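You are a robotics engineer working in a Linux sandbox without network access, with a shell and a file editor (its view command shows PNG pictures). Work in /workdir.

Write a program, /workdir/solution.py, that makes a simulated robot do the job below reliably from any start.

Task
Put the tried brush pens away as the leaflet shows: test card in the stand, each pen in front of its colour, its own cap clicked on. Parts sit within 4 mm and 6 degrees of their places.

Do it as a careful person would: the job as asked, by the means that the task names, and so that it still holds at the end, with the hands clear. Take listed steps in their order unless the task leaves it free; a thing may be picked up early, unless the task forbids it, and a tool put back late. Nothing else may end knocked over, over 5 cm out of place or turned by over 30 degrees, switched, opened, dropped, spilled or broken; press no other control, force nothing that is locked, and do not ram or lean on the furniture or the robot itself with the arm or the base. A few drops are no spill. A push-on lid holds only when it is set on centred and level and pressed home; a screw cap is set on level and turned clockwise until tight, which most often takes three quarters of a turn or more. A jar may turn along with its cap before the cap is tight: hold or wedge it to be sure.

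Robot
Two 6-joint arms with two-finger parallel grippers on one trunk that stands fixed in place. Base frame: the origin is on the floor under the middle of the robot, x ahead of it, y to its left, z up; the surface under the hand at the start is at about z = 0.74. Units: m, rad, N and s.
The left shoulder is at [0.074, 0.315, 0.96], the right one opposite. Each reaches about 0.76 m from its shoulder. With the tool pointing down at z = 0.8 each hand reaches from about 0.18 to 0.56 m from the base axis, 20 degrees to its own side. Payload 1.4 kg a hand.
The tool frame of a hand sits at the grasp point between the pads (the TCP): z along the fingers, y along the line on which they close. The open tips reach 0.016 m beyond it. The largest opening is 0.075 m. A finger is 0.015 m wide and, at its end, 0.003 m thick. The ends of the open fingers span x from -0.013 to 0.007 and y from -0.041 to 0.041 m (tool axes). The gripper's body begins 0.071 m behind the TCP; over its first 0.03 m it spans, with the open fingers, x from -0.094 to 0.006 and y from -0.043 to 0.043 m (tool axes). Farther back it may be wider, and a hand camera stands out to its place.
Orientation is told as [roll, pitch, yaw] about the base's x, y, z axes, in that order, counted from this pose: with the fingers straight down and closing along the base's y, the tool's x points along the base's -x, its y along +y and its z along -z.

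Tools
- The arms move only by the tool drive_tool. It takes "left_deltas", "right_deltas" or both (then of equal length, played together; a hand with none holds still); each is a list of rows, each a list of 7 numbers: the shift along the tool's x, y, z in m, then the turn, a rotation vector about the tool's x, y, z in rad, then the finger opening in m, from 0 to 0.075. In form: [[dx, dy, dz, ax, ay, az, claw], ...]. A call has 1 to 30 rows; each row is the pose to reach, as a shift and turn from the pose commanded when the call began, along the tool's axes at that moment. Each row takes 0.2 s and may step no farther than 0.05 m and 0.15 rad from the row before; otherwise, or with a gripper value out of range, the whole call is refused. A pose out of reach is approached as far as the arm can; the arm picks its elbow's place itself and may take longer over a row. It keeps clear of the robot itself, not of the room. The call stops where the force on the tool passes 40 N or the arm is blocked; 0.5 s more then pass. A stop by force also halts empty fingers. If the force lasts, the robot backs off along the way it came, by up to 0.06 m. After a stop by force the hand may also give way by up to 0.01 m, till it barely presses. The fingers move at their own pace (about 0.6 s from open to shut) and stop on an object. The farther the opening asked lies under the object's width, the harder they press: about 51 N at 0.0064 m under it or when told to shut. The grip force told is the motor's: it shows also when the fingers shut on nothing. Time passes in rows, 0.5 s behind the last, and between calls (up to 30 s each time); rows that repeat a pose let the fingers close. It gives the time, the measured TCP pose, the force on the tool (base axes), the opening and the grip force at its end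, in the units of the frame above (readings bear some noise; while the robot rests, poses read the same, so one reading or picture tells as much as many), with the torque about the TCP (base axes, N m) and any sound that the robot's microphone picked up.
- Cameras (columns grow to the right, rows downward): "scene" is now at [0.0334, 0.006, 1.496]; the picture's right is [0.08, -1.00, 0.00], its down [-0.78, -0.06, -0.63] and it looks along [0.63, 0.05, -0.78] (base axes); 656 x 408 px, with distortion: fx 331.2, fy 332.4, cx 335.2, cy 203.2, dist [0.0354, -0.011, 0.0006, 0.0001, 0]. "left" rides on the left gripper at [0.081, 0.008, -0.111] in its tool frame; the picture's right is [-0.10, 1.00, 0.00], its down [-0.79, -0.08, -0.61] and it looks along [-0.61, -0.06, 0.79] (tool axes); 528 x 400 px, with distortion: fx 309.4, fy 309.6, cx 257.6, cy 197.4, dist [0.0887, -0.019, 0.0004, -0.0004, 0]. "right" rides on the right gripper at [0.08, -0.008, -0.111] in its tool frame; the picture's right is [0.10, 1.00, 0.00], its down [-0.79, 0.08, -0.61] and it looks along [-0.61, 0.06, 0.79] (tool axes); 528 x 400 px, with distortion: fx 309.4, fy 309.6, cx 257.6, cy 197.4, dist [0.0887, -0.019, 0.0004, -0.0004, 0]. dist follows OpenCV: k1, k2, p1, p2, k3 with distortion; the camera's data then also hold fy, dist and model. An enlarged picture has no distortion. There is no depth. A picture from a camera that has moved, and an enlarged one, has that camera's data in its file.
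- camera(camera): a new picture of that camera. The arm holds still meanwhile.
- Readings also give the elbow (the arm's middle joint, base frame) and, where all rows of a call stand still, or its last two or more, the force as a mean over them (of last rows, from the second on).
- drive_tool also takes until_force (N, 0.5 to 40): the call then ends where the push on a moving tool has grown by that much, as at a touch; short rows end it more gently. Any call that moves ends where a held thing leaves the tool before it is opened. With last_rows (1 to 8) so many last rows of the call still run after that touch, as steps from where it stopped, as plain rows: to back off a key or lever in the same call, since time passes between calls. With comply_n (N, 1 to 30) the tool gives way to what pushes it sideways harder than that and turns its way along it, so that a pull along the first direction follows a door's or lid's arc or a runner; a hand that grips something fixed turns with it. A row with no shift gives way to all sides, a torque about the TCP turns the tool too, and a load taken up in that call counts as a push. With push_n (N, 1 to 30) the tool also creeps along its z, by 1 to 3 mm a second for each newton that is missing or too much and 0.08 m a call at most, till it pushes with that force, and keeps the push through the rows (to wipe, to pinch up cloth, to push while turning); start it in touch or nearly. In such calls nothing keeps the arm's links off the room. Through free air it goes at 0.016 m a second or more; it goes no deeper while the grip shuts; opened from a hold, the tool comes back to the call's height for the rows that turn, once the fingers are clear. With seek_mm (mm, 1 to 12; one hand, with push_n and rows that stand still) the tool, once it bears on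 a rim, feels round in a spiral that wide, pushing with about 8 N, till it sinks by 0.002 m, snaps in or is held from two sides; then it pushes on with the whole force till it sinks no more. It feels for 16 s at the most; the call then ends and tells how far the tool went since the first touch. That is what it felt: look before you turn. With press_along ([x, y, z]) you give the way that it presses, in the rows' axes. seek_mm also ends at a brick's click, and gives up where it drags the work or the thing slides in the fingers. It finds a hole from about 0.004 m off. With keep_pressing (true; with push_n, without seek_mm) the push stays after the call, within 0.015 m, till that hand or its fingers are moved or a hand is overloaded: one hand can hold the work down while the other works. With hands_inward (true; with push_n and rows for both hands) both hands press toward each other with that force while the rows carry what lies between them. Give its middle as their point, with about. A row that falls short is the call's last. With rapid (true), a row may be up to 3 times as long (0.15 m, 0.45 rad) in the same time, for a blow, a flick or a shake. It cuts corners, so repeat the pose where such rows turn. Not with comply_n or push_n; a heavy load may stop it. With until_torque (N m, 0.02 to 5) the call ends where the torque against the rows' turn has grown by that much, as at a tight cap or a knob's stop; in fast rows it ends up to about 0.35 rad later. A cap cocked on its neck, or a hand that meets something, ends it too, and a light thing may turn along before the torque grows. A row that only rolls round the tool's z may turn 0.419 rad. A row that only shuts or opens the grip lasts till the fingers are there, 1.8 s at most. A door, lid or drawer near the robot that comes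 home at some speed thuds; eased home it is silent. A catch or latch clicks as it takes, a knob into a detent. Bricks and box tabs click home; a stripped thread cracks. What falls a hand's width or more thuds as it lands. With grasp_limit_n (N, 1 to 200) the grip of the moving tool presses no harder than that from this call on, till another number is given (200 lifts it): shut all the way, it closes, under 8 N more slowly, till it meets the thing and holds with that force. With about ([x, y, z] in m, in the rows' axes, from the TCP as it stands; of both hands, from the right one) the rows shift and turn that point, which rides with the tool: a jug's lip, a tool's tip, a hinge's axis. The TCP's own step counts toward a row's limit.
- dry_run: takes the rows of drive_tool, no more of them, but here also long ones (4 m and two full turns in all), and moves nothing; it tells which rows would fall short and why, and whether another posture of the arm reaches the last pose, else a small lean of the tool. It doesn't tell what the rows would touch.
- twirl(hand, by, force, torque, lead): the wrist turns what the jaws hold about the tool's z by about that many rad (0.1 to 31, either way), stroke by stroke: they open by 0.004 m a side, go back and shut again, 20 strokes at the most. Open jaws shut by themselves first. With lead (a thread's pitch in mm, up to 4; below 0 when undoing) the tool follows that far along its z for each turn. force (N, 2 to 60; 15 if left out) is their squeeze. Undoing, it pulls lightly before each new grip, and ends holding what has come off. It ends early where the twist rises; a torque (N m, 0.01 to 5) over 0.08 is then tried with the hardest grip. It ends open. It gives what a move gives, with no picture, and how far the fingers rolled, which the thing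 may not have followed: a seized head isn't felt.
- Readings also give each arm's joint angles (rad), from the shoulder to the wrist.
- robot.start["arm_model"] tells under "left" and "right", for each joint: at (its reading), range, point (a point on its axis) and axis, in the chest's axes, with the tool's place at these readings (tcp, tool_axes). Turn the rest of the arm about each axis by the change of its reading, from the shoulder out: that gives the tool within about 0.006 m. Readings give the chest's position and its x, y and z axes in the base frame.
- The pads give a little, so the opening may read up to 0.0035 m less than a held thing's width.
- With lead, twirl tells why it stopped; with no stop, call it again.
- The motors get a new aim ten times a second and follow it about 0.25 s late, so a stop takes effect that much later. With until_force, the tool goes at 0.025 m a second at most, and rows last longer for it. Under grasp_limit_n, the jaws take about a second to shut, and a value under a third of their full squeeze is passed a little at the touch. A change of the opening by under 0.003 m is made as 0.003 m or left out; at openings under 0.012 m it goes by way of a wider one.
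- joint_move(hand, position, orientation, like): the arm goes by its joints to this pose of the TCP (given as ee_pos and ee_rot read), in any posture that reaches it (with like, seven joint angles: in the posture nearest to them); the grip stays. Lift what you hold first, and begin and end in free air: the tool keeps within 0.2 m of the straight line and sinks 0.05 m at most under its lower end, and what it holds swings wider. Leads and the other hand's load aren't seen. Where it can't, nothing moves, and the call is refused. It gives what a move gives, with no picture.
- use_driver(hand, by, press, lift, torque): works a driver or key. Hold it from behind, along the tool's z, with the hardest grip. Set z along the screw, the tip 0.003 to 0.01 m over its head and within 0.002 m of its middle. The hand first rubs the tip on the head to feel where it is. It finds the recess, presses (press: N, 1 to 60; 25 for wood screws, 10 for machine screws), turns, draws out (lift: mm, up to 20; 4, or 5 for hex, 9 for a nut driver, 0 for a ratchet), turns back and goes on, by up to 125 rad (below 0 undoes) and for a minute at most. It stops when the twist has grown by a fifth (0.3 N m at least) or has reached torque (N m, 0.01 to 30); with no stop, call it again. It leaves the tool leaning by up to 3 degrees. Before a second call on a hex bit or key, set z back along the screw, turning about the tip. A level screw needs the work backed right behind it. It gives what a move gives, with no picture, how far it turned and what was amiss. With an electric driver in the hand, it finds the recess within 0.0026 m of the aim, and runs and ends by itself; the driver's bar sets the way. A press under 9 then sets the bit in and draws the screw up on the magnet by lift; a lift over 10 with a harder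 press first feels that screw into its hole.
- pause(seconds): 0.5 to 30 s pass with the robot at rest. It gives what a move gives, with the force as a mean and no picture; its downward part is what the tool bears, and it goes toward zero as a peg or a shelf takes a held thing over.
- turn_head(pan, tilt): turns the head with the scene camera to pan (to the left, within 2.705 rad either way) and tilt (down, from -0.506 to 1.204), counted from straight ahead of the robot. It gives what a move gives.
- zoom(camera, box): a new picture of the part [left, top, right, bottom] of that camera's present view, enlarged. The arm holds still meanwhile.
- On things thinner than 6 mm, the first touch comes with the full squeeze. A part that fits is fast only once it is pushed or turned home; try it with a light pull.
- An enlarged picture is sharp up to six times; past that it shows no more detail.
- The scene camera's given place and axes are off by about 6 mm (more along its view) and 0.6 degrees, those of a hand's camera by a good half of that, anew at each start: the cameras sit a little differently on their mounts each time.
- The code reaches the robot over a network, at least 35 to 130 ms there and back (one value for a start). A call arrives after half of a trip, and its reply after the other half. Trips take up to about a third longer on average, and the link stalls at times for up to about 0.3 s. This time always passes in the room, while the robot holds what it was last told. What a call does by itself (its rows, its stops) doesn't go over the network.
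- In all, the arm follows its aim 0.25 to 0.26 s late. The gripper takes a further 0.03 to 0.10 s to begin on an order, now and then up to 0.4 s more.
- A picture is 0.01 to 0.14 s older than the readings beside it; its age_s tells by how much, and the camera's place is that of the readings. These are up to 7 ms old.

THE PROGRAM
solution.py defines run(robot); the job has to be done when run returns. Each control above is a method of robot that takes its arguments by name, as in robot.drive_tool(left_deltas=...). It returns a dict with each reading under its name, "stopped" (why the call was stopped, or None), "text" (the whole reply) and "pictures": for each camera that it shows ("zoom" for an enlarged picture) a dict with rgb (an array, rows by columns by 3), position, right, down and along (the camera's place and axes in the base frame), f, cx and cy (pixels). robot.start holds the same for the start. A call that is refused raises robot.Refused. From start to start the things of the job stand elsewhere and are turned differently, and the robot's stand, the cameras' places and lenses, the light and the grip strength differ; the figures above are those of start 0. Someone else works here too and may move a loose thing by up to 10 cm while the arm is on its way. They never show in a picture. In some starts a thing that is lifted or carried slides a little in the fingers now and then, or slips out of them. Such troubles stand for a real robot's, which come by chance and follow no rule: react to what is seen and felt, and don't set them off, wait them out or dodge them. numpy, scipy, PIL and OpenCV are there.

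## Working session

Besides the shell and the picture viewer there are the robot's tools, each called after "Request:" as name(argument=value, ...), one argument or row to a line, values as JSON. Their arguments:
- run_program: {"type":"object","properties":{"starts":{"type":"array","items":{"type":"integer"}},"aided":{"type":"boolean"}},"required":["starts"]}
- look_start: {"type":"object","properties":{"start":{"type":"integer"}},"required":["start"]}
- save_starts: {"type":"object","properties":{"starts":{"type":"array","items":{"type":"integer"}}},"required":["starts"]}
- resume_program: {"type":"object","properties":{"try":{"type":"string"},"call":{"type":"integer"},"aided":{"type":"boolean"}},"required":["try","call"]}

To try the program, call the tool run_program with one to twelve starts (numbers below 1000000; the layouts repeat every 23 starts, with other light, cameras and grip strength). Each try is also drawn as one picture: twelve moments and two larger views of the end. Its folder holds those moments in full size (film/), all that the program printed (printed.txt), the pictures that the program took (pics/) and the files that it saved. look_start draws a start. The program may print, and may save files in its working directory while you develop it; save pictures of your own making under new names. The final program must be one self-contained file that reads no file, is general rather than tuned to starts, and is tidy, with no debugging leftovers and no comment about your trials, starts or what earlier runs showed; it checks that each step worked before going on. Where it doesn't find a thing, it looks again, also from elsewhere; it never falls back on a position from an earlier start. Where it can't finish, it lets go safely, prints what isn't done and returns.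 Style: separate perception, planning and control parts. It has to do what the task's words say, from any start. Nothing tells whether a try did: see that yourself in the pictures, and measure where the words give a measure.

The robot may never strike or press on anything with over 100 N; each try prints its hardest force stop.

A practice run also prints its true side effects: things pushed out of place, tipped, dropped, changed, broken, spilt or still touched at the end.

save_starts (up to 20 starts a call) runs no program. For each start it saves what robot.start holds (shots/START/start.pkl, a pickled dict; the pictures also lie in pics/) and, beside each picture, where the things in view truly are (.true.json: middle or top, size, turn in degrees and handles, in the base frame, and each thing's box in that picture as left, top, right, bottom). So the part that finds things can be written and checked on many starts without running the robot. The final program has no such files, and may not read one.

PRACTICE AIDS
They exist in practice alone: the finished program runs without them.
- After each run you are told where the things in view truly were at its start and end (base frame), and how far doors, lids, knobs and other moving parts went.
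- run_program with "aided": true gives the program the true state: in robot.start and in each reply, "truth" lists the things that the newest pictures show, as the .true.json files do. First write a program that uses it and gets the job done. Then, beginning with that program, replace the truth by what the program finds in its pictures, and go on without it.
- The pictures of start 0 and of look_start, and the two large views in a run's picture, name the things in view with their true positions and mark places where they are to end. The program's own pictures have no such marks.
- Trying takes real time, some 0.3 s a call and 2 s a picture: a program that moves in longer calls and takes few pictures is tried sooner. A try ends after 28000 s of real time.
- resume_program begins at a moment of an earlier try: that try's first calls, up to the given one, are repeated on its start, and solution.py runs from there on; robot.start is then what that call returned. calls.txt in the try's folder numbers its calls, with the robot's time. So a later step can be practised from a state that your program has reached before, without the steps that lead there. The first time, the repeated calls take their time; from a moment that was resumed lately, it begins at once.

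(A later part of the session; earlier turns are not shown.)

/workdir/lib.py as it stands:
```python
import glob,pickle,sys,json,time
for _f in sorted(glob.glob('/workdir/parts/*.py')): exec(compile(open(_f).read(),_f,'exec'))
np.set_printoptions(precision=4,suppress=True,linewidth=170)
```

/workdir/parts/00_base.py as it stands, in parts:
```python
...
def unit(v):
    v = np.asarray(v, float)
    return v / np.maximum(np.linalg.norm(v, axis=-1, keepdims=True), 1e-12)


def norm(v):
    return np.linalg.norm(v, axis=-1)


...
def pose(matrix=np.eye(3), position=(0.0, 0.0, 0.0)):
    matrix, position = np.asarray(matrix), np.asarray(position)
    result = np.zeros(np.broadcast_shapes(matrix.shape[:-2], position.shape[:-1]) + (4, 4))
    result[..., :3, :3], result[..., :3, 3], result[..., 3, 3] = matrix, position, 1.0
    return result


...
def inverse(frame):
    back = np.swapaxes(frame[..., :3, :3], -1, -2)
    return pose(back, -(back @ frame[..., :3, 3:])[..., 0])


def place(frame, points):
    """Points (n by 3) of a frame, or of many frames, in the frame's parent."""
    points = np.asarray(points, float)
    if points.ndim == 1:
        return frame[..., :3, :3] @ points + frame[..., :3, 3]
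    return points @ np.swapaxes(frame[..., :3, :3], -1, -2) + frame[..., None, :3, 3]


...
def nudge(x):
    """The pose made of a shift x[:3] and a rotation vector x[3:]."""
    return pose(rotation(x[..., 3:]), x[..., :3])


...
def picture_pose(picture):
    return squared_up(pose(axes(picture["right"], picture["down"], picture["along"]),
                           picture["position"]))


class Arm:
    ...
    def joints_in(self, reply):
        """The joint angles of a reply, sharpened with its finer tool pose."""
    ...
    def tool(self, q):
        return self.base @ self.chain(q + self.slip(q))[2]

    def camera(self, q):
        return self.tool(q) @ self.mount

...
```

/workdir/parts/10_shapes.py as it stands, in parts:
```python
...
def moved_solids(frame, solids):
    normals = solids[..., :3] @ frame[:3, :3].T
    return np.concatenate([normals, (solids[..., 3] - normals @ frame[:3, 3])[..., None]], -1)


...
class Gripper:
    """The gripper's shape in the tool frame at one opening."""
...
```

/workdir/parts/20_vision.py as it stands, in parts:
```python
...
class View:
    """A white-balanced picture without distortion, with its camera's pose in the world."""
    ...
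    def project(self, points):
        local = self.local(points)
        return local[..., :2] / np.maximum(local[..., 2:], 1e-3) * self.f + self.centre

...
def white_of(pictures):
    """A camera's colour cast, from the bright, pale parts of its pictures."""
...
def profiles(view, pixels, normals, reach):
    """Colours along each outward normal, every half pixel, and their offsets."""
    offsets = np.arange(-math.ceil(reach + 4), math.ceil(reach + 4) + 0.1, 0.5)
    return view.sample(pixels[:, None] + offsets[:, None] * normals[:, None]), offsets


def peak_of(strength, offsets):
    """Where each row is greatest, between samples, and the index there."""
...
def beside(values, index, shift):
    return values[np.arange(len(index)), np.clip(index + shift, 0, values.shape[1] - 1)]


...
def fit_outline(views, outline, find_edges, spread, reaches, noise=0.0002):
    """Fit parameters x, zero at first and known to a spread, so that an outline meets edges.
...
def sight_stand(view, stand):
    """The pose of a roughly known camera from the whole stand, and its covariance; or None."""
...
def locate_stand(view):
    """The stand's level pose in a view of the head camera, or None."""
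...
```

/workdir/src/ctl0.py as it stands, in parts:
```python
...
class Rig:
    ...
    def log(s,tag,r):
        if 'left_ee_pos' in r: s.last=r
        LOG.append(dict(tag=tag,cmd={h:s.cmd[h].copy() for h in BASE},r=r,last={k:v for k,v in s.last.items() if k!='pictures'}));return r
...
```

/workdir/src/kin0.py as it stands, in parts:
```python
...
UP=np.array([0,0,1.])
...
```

View /tmp/m.png

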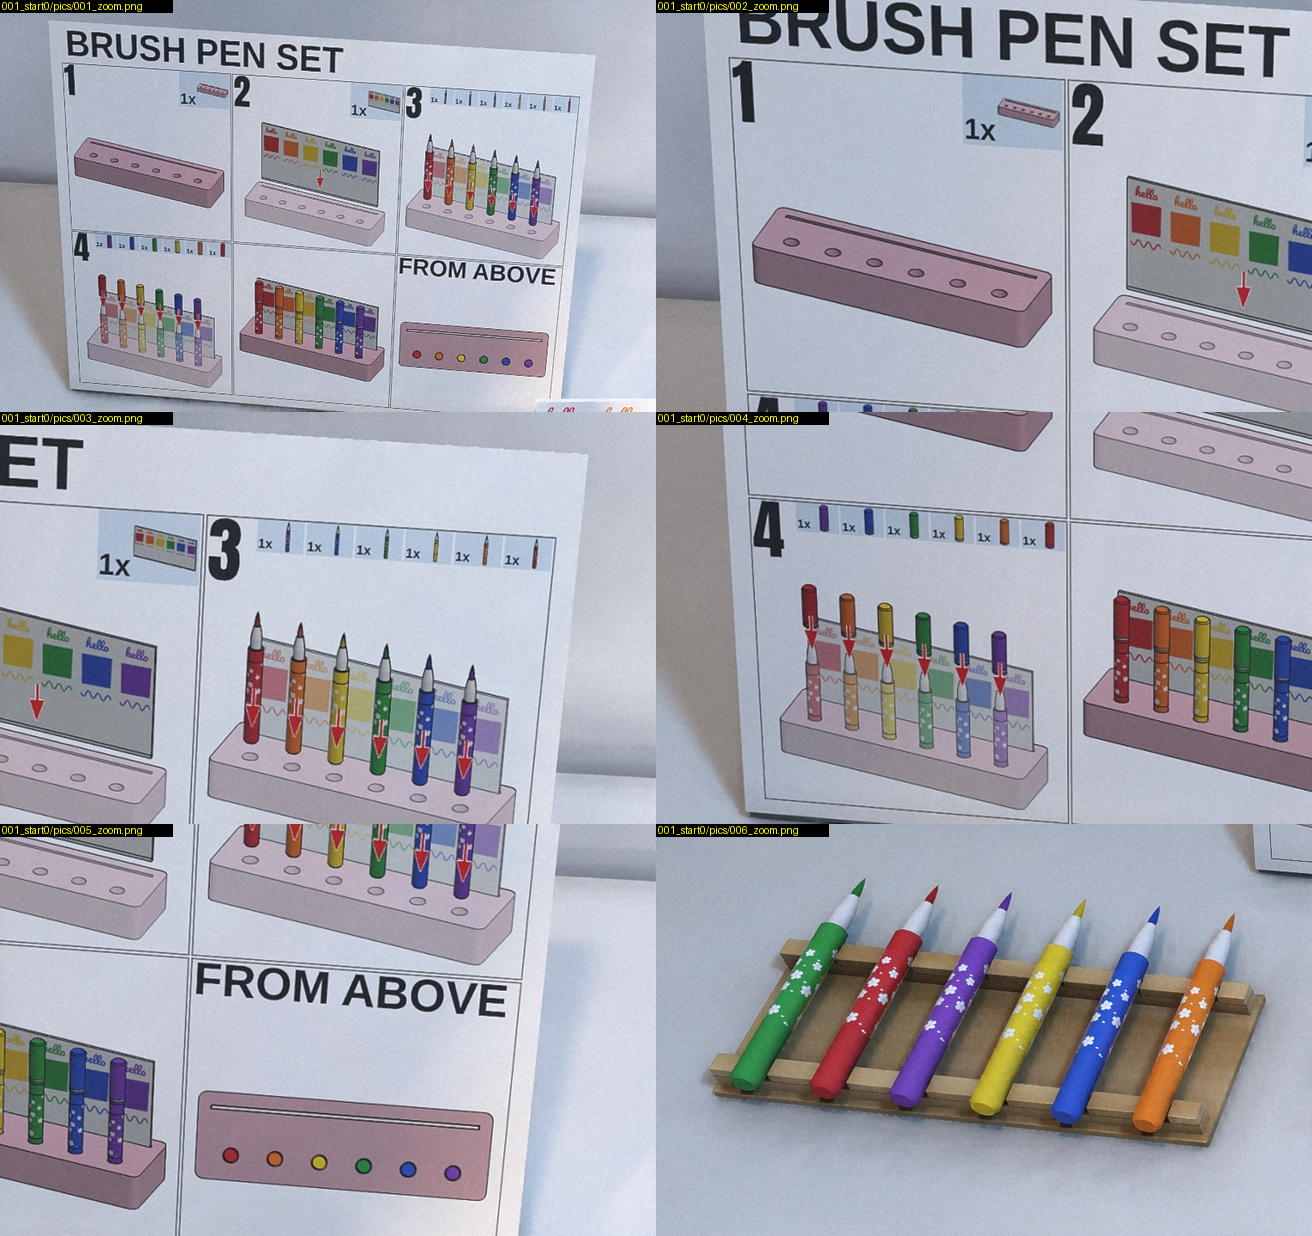

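View /tmp/m2.png

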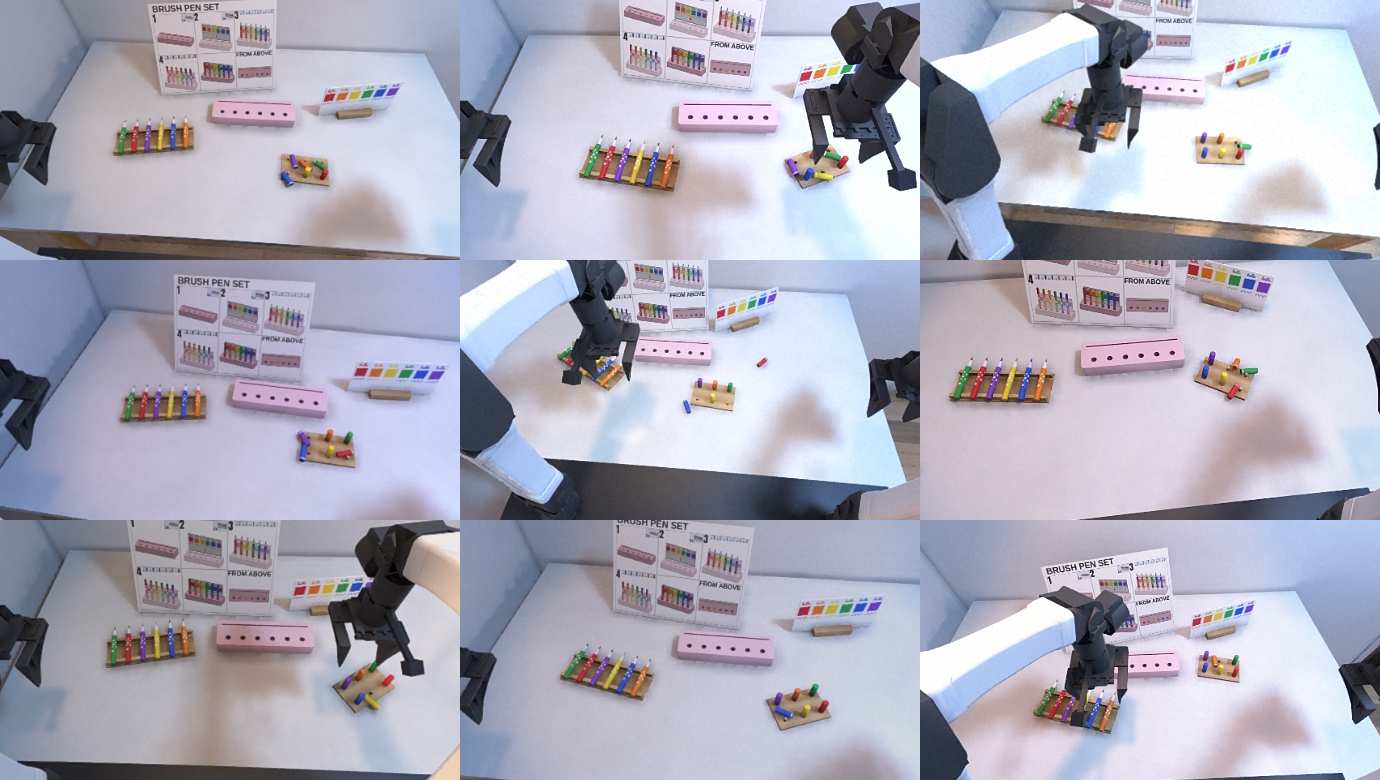

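```bash
cd /workdir; ls /tmp/V0.pkl; python3 - <<'E'
exec(open('lib.py').read())
st=pickle.load(open('shots/0/start.pkl','rb'));L=pickle.load(open('runs/006_start0/log.pkl','rb'))
from collections import Counter
print(Counter(e['tag'] for e in L))
sv=[e['r']['pictures'] for e in L if 'scene' in e['tag']]
w=white_of([sv[0]['scene']]);v=View(sv[6]['zoom'],picture_pose(sv[6]['zoom']),w);stand=locate_stand(v)
ims=[sv[6]['zoom']['rgb'][:400,60:588]]
h='right';arm=Arm(h,st);E=[e for e in L if e['tag']=='cal '+h];w=white_of([e['r']['pictures'][h] for e in E])
for e in E:
    q=arm.joints_in(e['last']);v=View(e['r']['pictures'][h],arm.camera(q),w,moved_solids(arm.tool(q),Gripper.at(0.075).front));s=sight_stand(v,stand)
    if s and len(ims)<4: ims.append(e['r']['pictures'][h]['rgb'])
M=np.vstack([np.hstack(ims[:2]),np.hstack(ims[2:4])]);cv2.imwrite('/tmp/m.png',M[...,::-1])
print({k:v for k,v in sv[6]['zoom'].items() if k!='rgb'})
print({k:v for k,v in st['pictures']['left'].items() if k!='rgb'})
E
```

```text
/tmp/V0.pkl
Counter({'pause': 69, 'drive left': 43, 'drive right': 39, 'cal left': 32, 'cal right': 32, 'grip': 20, 'zoom scene': 6, 'cam scene': 1})
{'position': array([0.0334, 0.006 , 1.496 ]), 'right': array([ 0.0763, -0.9971,  0.    ]), 'down': array([-0.7767, -0.0594, -0.6271]), 'along': array([ 0.6253,  0.0479, -0.7789]), 'f': 762.4, 'cx': 317.0, 'cy': 281.4, 'age_s': 0.029}
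{'position': array([0.1324, 0.5163, 1.0792]), 'right': array([0.0881, 0.9961, 0.0056]), 'down': array([ 0.7883, -0.0731,  0.6109]), 'along': array([ 0.609 , -0.0495, -0.7917]), 'f': 309.4, 'cx': 257.6, 'cy': 197.4, 'fy': 309.6, 'dist': array([ 0.0887, -0.019 ,  0.0004, -0.0004,  0.    ]), 'model': 'radial', 'age_s': 0.047}
```

View /tmp/m.png

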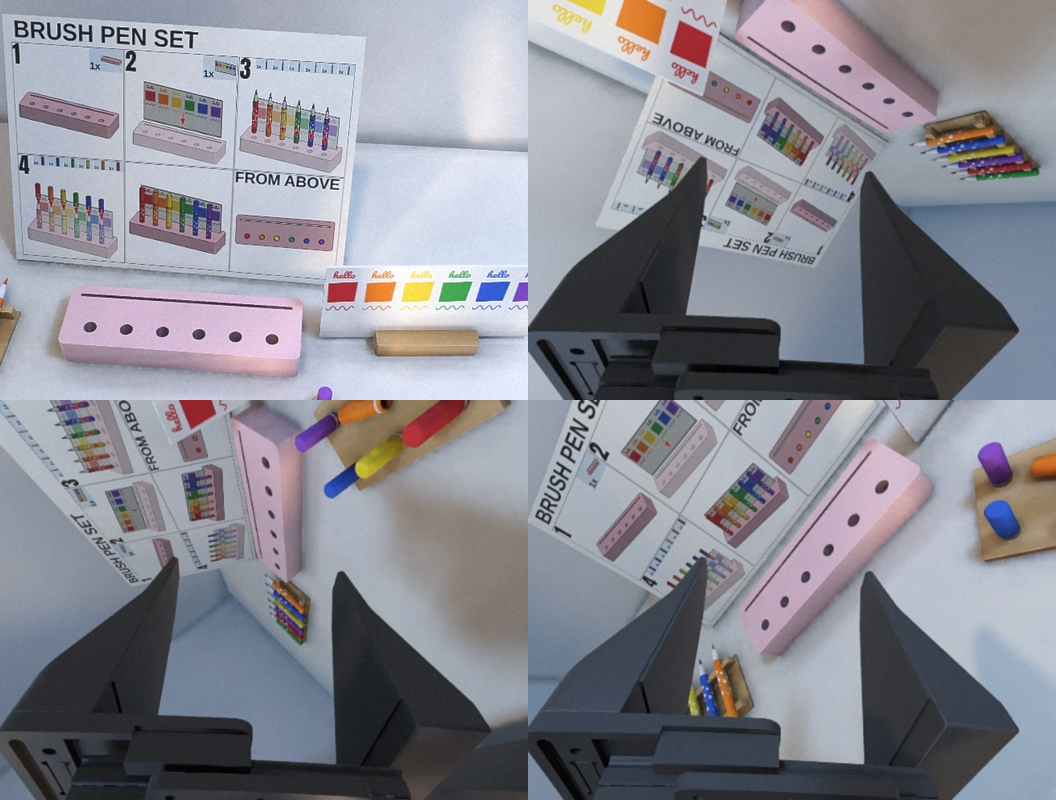

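```bash
cd /workdir; cp /tmp/V0.pkl V0.pkl; cat > t3.py <<'E'
exec(open('lib.py').read())
V=pickle.load(open('V0.pkl','rb'));print(type(V),len(V));e=V[0] if isinstance(V,list) else None
print({k:(getattr(v,'shape',v)) for k,v in e.items()} if isinstance(e,dict) else [type(x) for x in e])
E
python3 t3.py; sed -n 1,60p sfm.py | cut -c1-220
```

```text
<class 'list'> 63
{'h': 'left', 'q': (6,), 'T': (4, 4), 'cmd': (4, 4), 'C': (4, 4), 'C0': (4, 4), 'n': (), 'p': {'position': array([0.3254, 0.0954, 1.1401]), 'right': array([-0.6289,  0.6344, -0.4497]), 'down': array([0.3327, 0.7422, 0.5818]), 'along': array([ 0.7027,  0.2163, -0.6777]), 'f': 309.4, 'cx': 257.6, 'cy': 197.4, 'fy': 309.6, 'dist': array([ 0.0887, -0.019 ,  0.0004, -0.0004,  0.    ]), 'model': 'radial', 'age_s': 0.04, 'rgb': array([[[255, 255, 255],
        [255, 255, 255],
        [255, 255, 255],
        ...,
        [217, 221, 232],
        [217, 222, 232],
        [214, 217, 227]],

       [[255, 255, 255],
        [255, 255, 255],
        [255, 255, 255],
        ...,
        [219, 223, 234],
        [222, 226, 236],
        [218, 220, 232]],

       [[255, 255, 255],
        [255, 255, 255],
        [255, 255, 255],
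        ...,
        [216, 221, 232],
        [218, 221, 231],
        [216, 219, 230]],

       ...,

       [[210, 208, 222],
        [210, 210, 221],
        [208, 210, 219],
        ...,
        [171, 176, 186],
        [167, 173, 183],
        [169, 173, 185]],

       [[207, 206, 219],
        [209, 209, 220],
        [207, 208, 218],
        ...,
        [170, 175, 184],
        [168, 173, 183],
        [168, 172, 183]],

       [[205, 204, 217],
        [208, 208, 219],
        [209, 210, 219],
        ...,
        [172, 177, 187],
        [167, 172, 181],
        [172, 175, 186]]], shape=(400, 528, 3), dtype=uint8)}, 'g': (6,), 'lag': (6,)}
import sys;sys.path.insert(0,'src')
from kin0 import *
from scipy.optimize import least_squares
from scipy.sparse import lil_matrix
d=sys.argv[1]
L=pickle.load(open(d+'/log.pkl','rb'))
V=[]
for e in L:
    if e['tag'].startswith('cal'):
        h=e['tag'].split()[1];p=e['r']['pictures'][h]
        V.append(dict(h=h,p=p,q=to_q(h,e['last'][h+'_joint angles']),T=read_pose(e['last'],h),cmd=e['cmd'][h],C=pose(np.c_[p['right'],p['down'],p['along']],p['position'])))
sift=cv2.SIFT_create(3000,contrastThreshold=0.02)
for v in V:
    p=v['p'];g=cv2.cvtColor(p['rgb'],cv2.COLOR_RGB2GRAY);g2=cv2.resize(g,None,fx=2,fy=2,interpolation=cv2.INTER_CUBIC)
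    m=(cv2.GaussianBlur(g2,(0,0),8)>70).astype('u1');m[600:]=0
    k,de=sift.detectAndCompute(g2,m);uv=(np.array([a.pt for a in k])-0.25+0.5)/2-0.5
    K=np.array([[p['f'],0,p['cx']],[0,p['fy'],p['cy']],[0,0,1]])
    v['xy']=cv2.undistortPoints(uv[:,None],K,p['dist'])[:,0];v['de']=np.sqrt(de/de.sum(1,keepdims=True))
    u,s_,vt=np.linalg.svd(v['C'][:3,:3]);v['C'][:3,:3]=u@vt
par={}
def find(a):
    while par.setdefault(a,a)!=a: par[a]=par[par[a]];a=par[a]
    return a
bf=cv2.BFMatcher()
for i in range(len(V)):
    for j in range(i):
        m=[a for a,b in bf.knnMatch(V[i]['de'],V[j]['de'],2) if a.distance<0.65*b.distance]
        if len(m)<20: continue
        a=V[i]['xy'][[x.queryIdx for x in m]];b=V[j]['xy'][[x.trainIdx for x in m]]
        E,inl=cv2.findEssentialMat(a,b,np.eye(3),cv2.RANSAC,0.999,0.8/309)
        if inl is None or inl.sum()<18: continue
        for x,o in zip(m,inl[:,0]):
            if o: par[find((i,x.queryIdx))]=find((j,x.trainIdx))
tr={}
for a in list(par): tr.setdefault(find(a),[]).append(a)
tr=[t for t in tr.values() if len(t)>=5 and len({a[0] for a in t})==len(t)]
print(len(tr),'tracks')
def tri(t,Cs):
    A=np.zeros((3,3));b=np.zeros(3)
    for i,k in t:
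        dd=unit(Cs[i][:3,:3]@np.r_[V[i]['xy'][k],1]);M=np.eye(3)-np.outer(dd,dd);A+=M;b+=M@Cs[i][:3,3]
    return np.linalg.solve(A,b)
Cs=np.array([v['C'] for v in V]);X=np.array([tri(t,Cs) for t in tr])
ok=(X[:,0]>0.4)&(X[:,0]<0.9)&(X[:,2]>0.7)&(X[:,2]<1.1);tr=[t for t,o in zip(tr,ok) if o];X=X[ok]
ci=np.array([a[0] for t in tr for a in t]);pi=np.array([n for n,t in enumerate(tr) for a in t]);ob=np.array([V[a[0]]['xy'][a[1]] for t in tr for a in t])
nc=len(V);C0=Cs.copy()
def skew(v):
    S=np.zeros(v.shape[:-1]+(3,3));S[...,0,1]=-v[...,2];S[...,0,2]=v[...,1];S[...,1,0]=v[...,2];S[...,1,2]=-v[...,0];S[...,2,0]=-v[...,1];S[...,2,1]=v[...,0];return S
import scipy.sparse as sp, scipy.sparse.linalg as spl
for it in range(40):
    R=Cs[ci,:3,:3];dv=X[pi]-Cs[ci,:3,3];P=np.einsum('nji,nj->ni',R,dv);r=(P[:,:2]/P[:,2:]-ob)*309
    e=np.linalg.norm(r,axis=1);c=max(0.5,20*0.8**it);w=1/np.sqrt(1+(e/c)**2)**2/0.3
    Jp=np.zeros((len(P),2,3));Jp[:,0,0]=Jp[:,1,1]=309/P[:,2];Jp[:,:,2]=-309*P[:,:2]/P[:,2:]**2
    JX=Jp@R.transpose(0,2,1);Jc=np.concatenate([-JX,JX@skew(dv)],2)
    rows=np.repeat(np.arange(2*len(P)),9);cols=np.concatenate([ci[:,None]*6+np.arange(6),6*nc+pi[:,None]*3+np.arange(3)],1);cols=np.repeat(cols,2,0).ravel()
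    J=sp.csr_matrix(((np.concatenate([Jc,JX],2)*w[:,None,None]).ravel(),(rows,cols)),shape=(2*len(P),6*nc+3*len(X)))
    pr=np.array([np.r_[C[:3,3]-D[:3,3],rotvec(C[:3,:3]@D[:3,:3].T)] for C,D in zip(Cs,C0)]).ravel();pw=np.tile([1/0.01**2]*3+[1/0.08**2]*3,nc)
    H=J.T@J+sp.diags(np.r_[pw,np.full(3*len(X),10.)]);gq=J.T@(r*w[:,None]).ravel();gq[:6*nc]+=pw*pr
    dx=-spl.spsolve(H.tocsc(),gq)
    for i in range(nc): Cs[i,:3,3]+=dx[6*i:6*i+3];Cs[i,:3,:3]=rot(dx[6*i+3:6*i+6])@Cs[i,:3,:3]
```

```bash
cd /workdir; cat > t3.py <<'E'
exec(open('lib.py').read())
V=pickle.load(open('V0.pkl','rb'));st=pickle.load(open('shots/0/start.pkl','rb'))
views=[]
for h in HANDS:
    arm=Arm(h,st);w=white_of([e['p'] for e in V if e['h']==h])
    for e in V:
        if e['h']==h: views.append(View(e['p'],e['C'],w,moved_solids(e['C']@inverse(arm.mount),Gripper.at(0.075).front)))
def any_edges(view,pixels,normals,reach):
    rgb,offsets=profiles(view,pixels,normals,reach.max())
    step=np.zeros(rgb.shape[:2]);step[:,2:-2]=norm(rgb[:,4:]-rgb[:,:-4])
    found,index=peak_of(step*(abs(offsets)<=reach[:,None]+0.5),offsets)
    return found,(beside(step,index,0)>0.04)&(abs(found)<=reach)
S0=pose(np.eye(3),[0.5325,0.13,0.78])
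def make(x):
    S=S0@nudge(x[:6]);k=1+x[6];r=0.0073+x[7];sx=0.0455+x[8];sw=0.004+x[9];fr=-0.025+x[10];bk=0.06+x[11];hl=0.138+x[12];H=0.04+x[13]
    a=np.linspace(0,2*np.pi,20,endpoint=False);ring=np.c_[np.cos(a),np.sin(a),0*a]
    P=[(HOLES[:,None]+r*ring).reshape(-1,3)];O=[np.tile(ring,(6,1))];N=[np.zeros((120,3))];K=[np.zeros(120)]
    t=np.linspace(-1,1,24)
    def add(p,o,n,kind): P.append(p);O.append(np.tile(o,(len(p),1)));N.append(np.tile(n,(len(p),1)));K.append(np.full(len(p),kind))
    for s in (-1,1): add(np.c_[sx+s*sw/2+0*t,t*0.12,0*t],[s,0,0],[0,0,0],1)
    for z,kind in ((0,2),(-H,3)):
        for xx,s in ((fr,-1),(bk,1)): add(np.c_[xx+0*t,t*0.122,z+0*t],[s,0,0],[s,0,0] if z else [0,0,0],kind)
        u=np.linspace(-0.012,0.047,8)
        for s in (-1,1): add(np.c_[u,s*hl+0*u,z+0*u],[0,s,0],[0,s,0] if z else [0,0,0],kind)
    P=np.vstack(P)*k;O=np.vstack(O);N=np.vstack(N)
    return S,P,O,N,np.concatenate(K)
def outline(x,view):
    S,P,O,N,K=make(x);Pw=place(S,P);e=unit(view.eye-Pw)
    want=(norm(N)==0)|(dot(e,N@S[:3,:3].T)>0.2)
    return Pw,place(S,P+1e-4*np.cross(UP,O)),place(S,P-1e-3*O),want&(e[:,2]>0.35)
def finder(view,pixels,normals,reach): return any_edges(view,pixels,normals,np.minimum(reach,2))
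f=fit_outline(views,outline,finder,[.003]*3+[.02]*3+[.02]+[.001]*3+[.002]*4,(0.002,0.0015,0.001,0.001,0.001))
print(f.x*1e3,f.support);print(np.sqrt(np.diag(f.covariance))*1e3)
K=make(f.x)[4]
for k in range(4): print(k,sum(a[K==k].sum() for a in f.agree),sum(a[K==k].sum() for a in f.sought))
best=np.argsort([-a.sum() for a in f.agree])[:2];ims=[]
for i in best:
    v=views[i];im=cv2.resize((v.rgb*200).clip(0,255).astype('u1'),None,fx=3,fy=3,interpolation=cv2.INTER_CUBIC);P=v.project(outline(f.x,v)[0])
    for p,a,s in zip(P,f.agree[i],f.sought[i]):
        if s: cv2.circle(im,tuple(((p+0.5)*3-0.5).round().astype(int)),1,(0,255,0) if a else (255,0,0),-1)
    c=(P.mean(0)*3).astype(int);x0=np.clip(c[0]-350,0,1584-700);y0=np.clip(c[1]-350,0,500);ims.append(im[y0:y0+700,x0:x0+700])
cv2.imwrite('/tmp/m.png',np.hstack(ims)[...,::-1])
E
time python3 t3.py
```

```text
[ 0.1354  0.0143  0.0431 -0.0166  4.4796 -0.1672 -0.3505 -0.1021  0.3365  0.6021 -0.1057  0.6345 -0.0402 -1.7808] 0.9304617772603803
[0.0341 0.0261 0.0306 0.3652 1.3875 0.3706 0.4113 0.02   0.0724 0.0704 0.0583 0.099  0.0847 0.1656]
0 6018 6129
1 2526 2722
2 2927 3084
3 518 950
real	0m4.377s
user	0m3.243s
sys	0m0.486s
```

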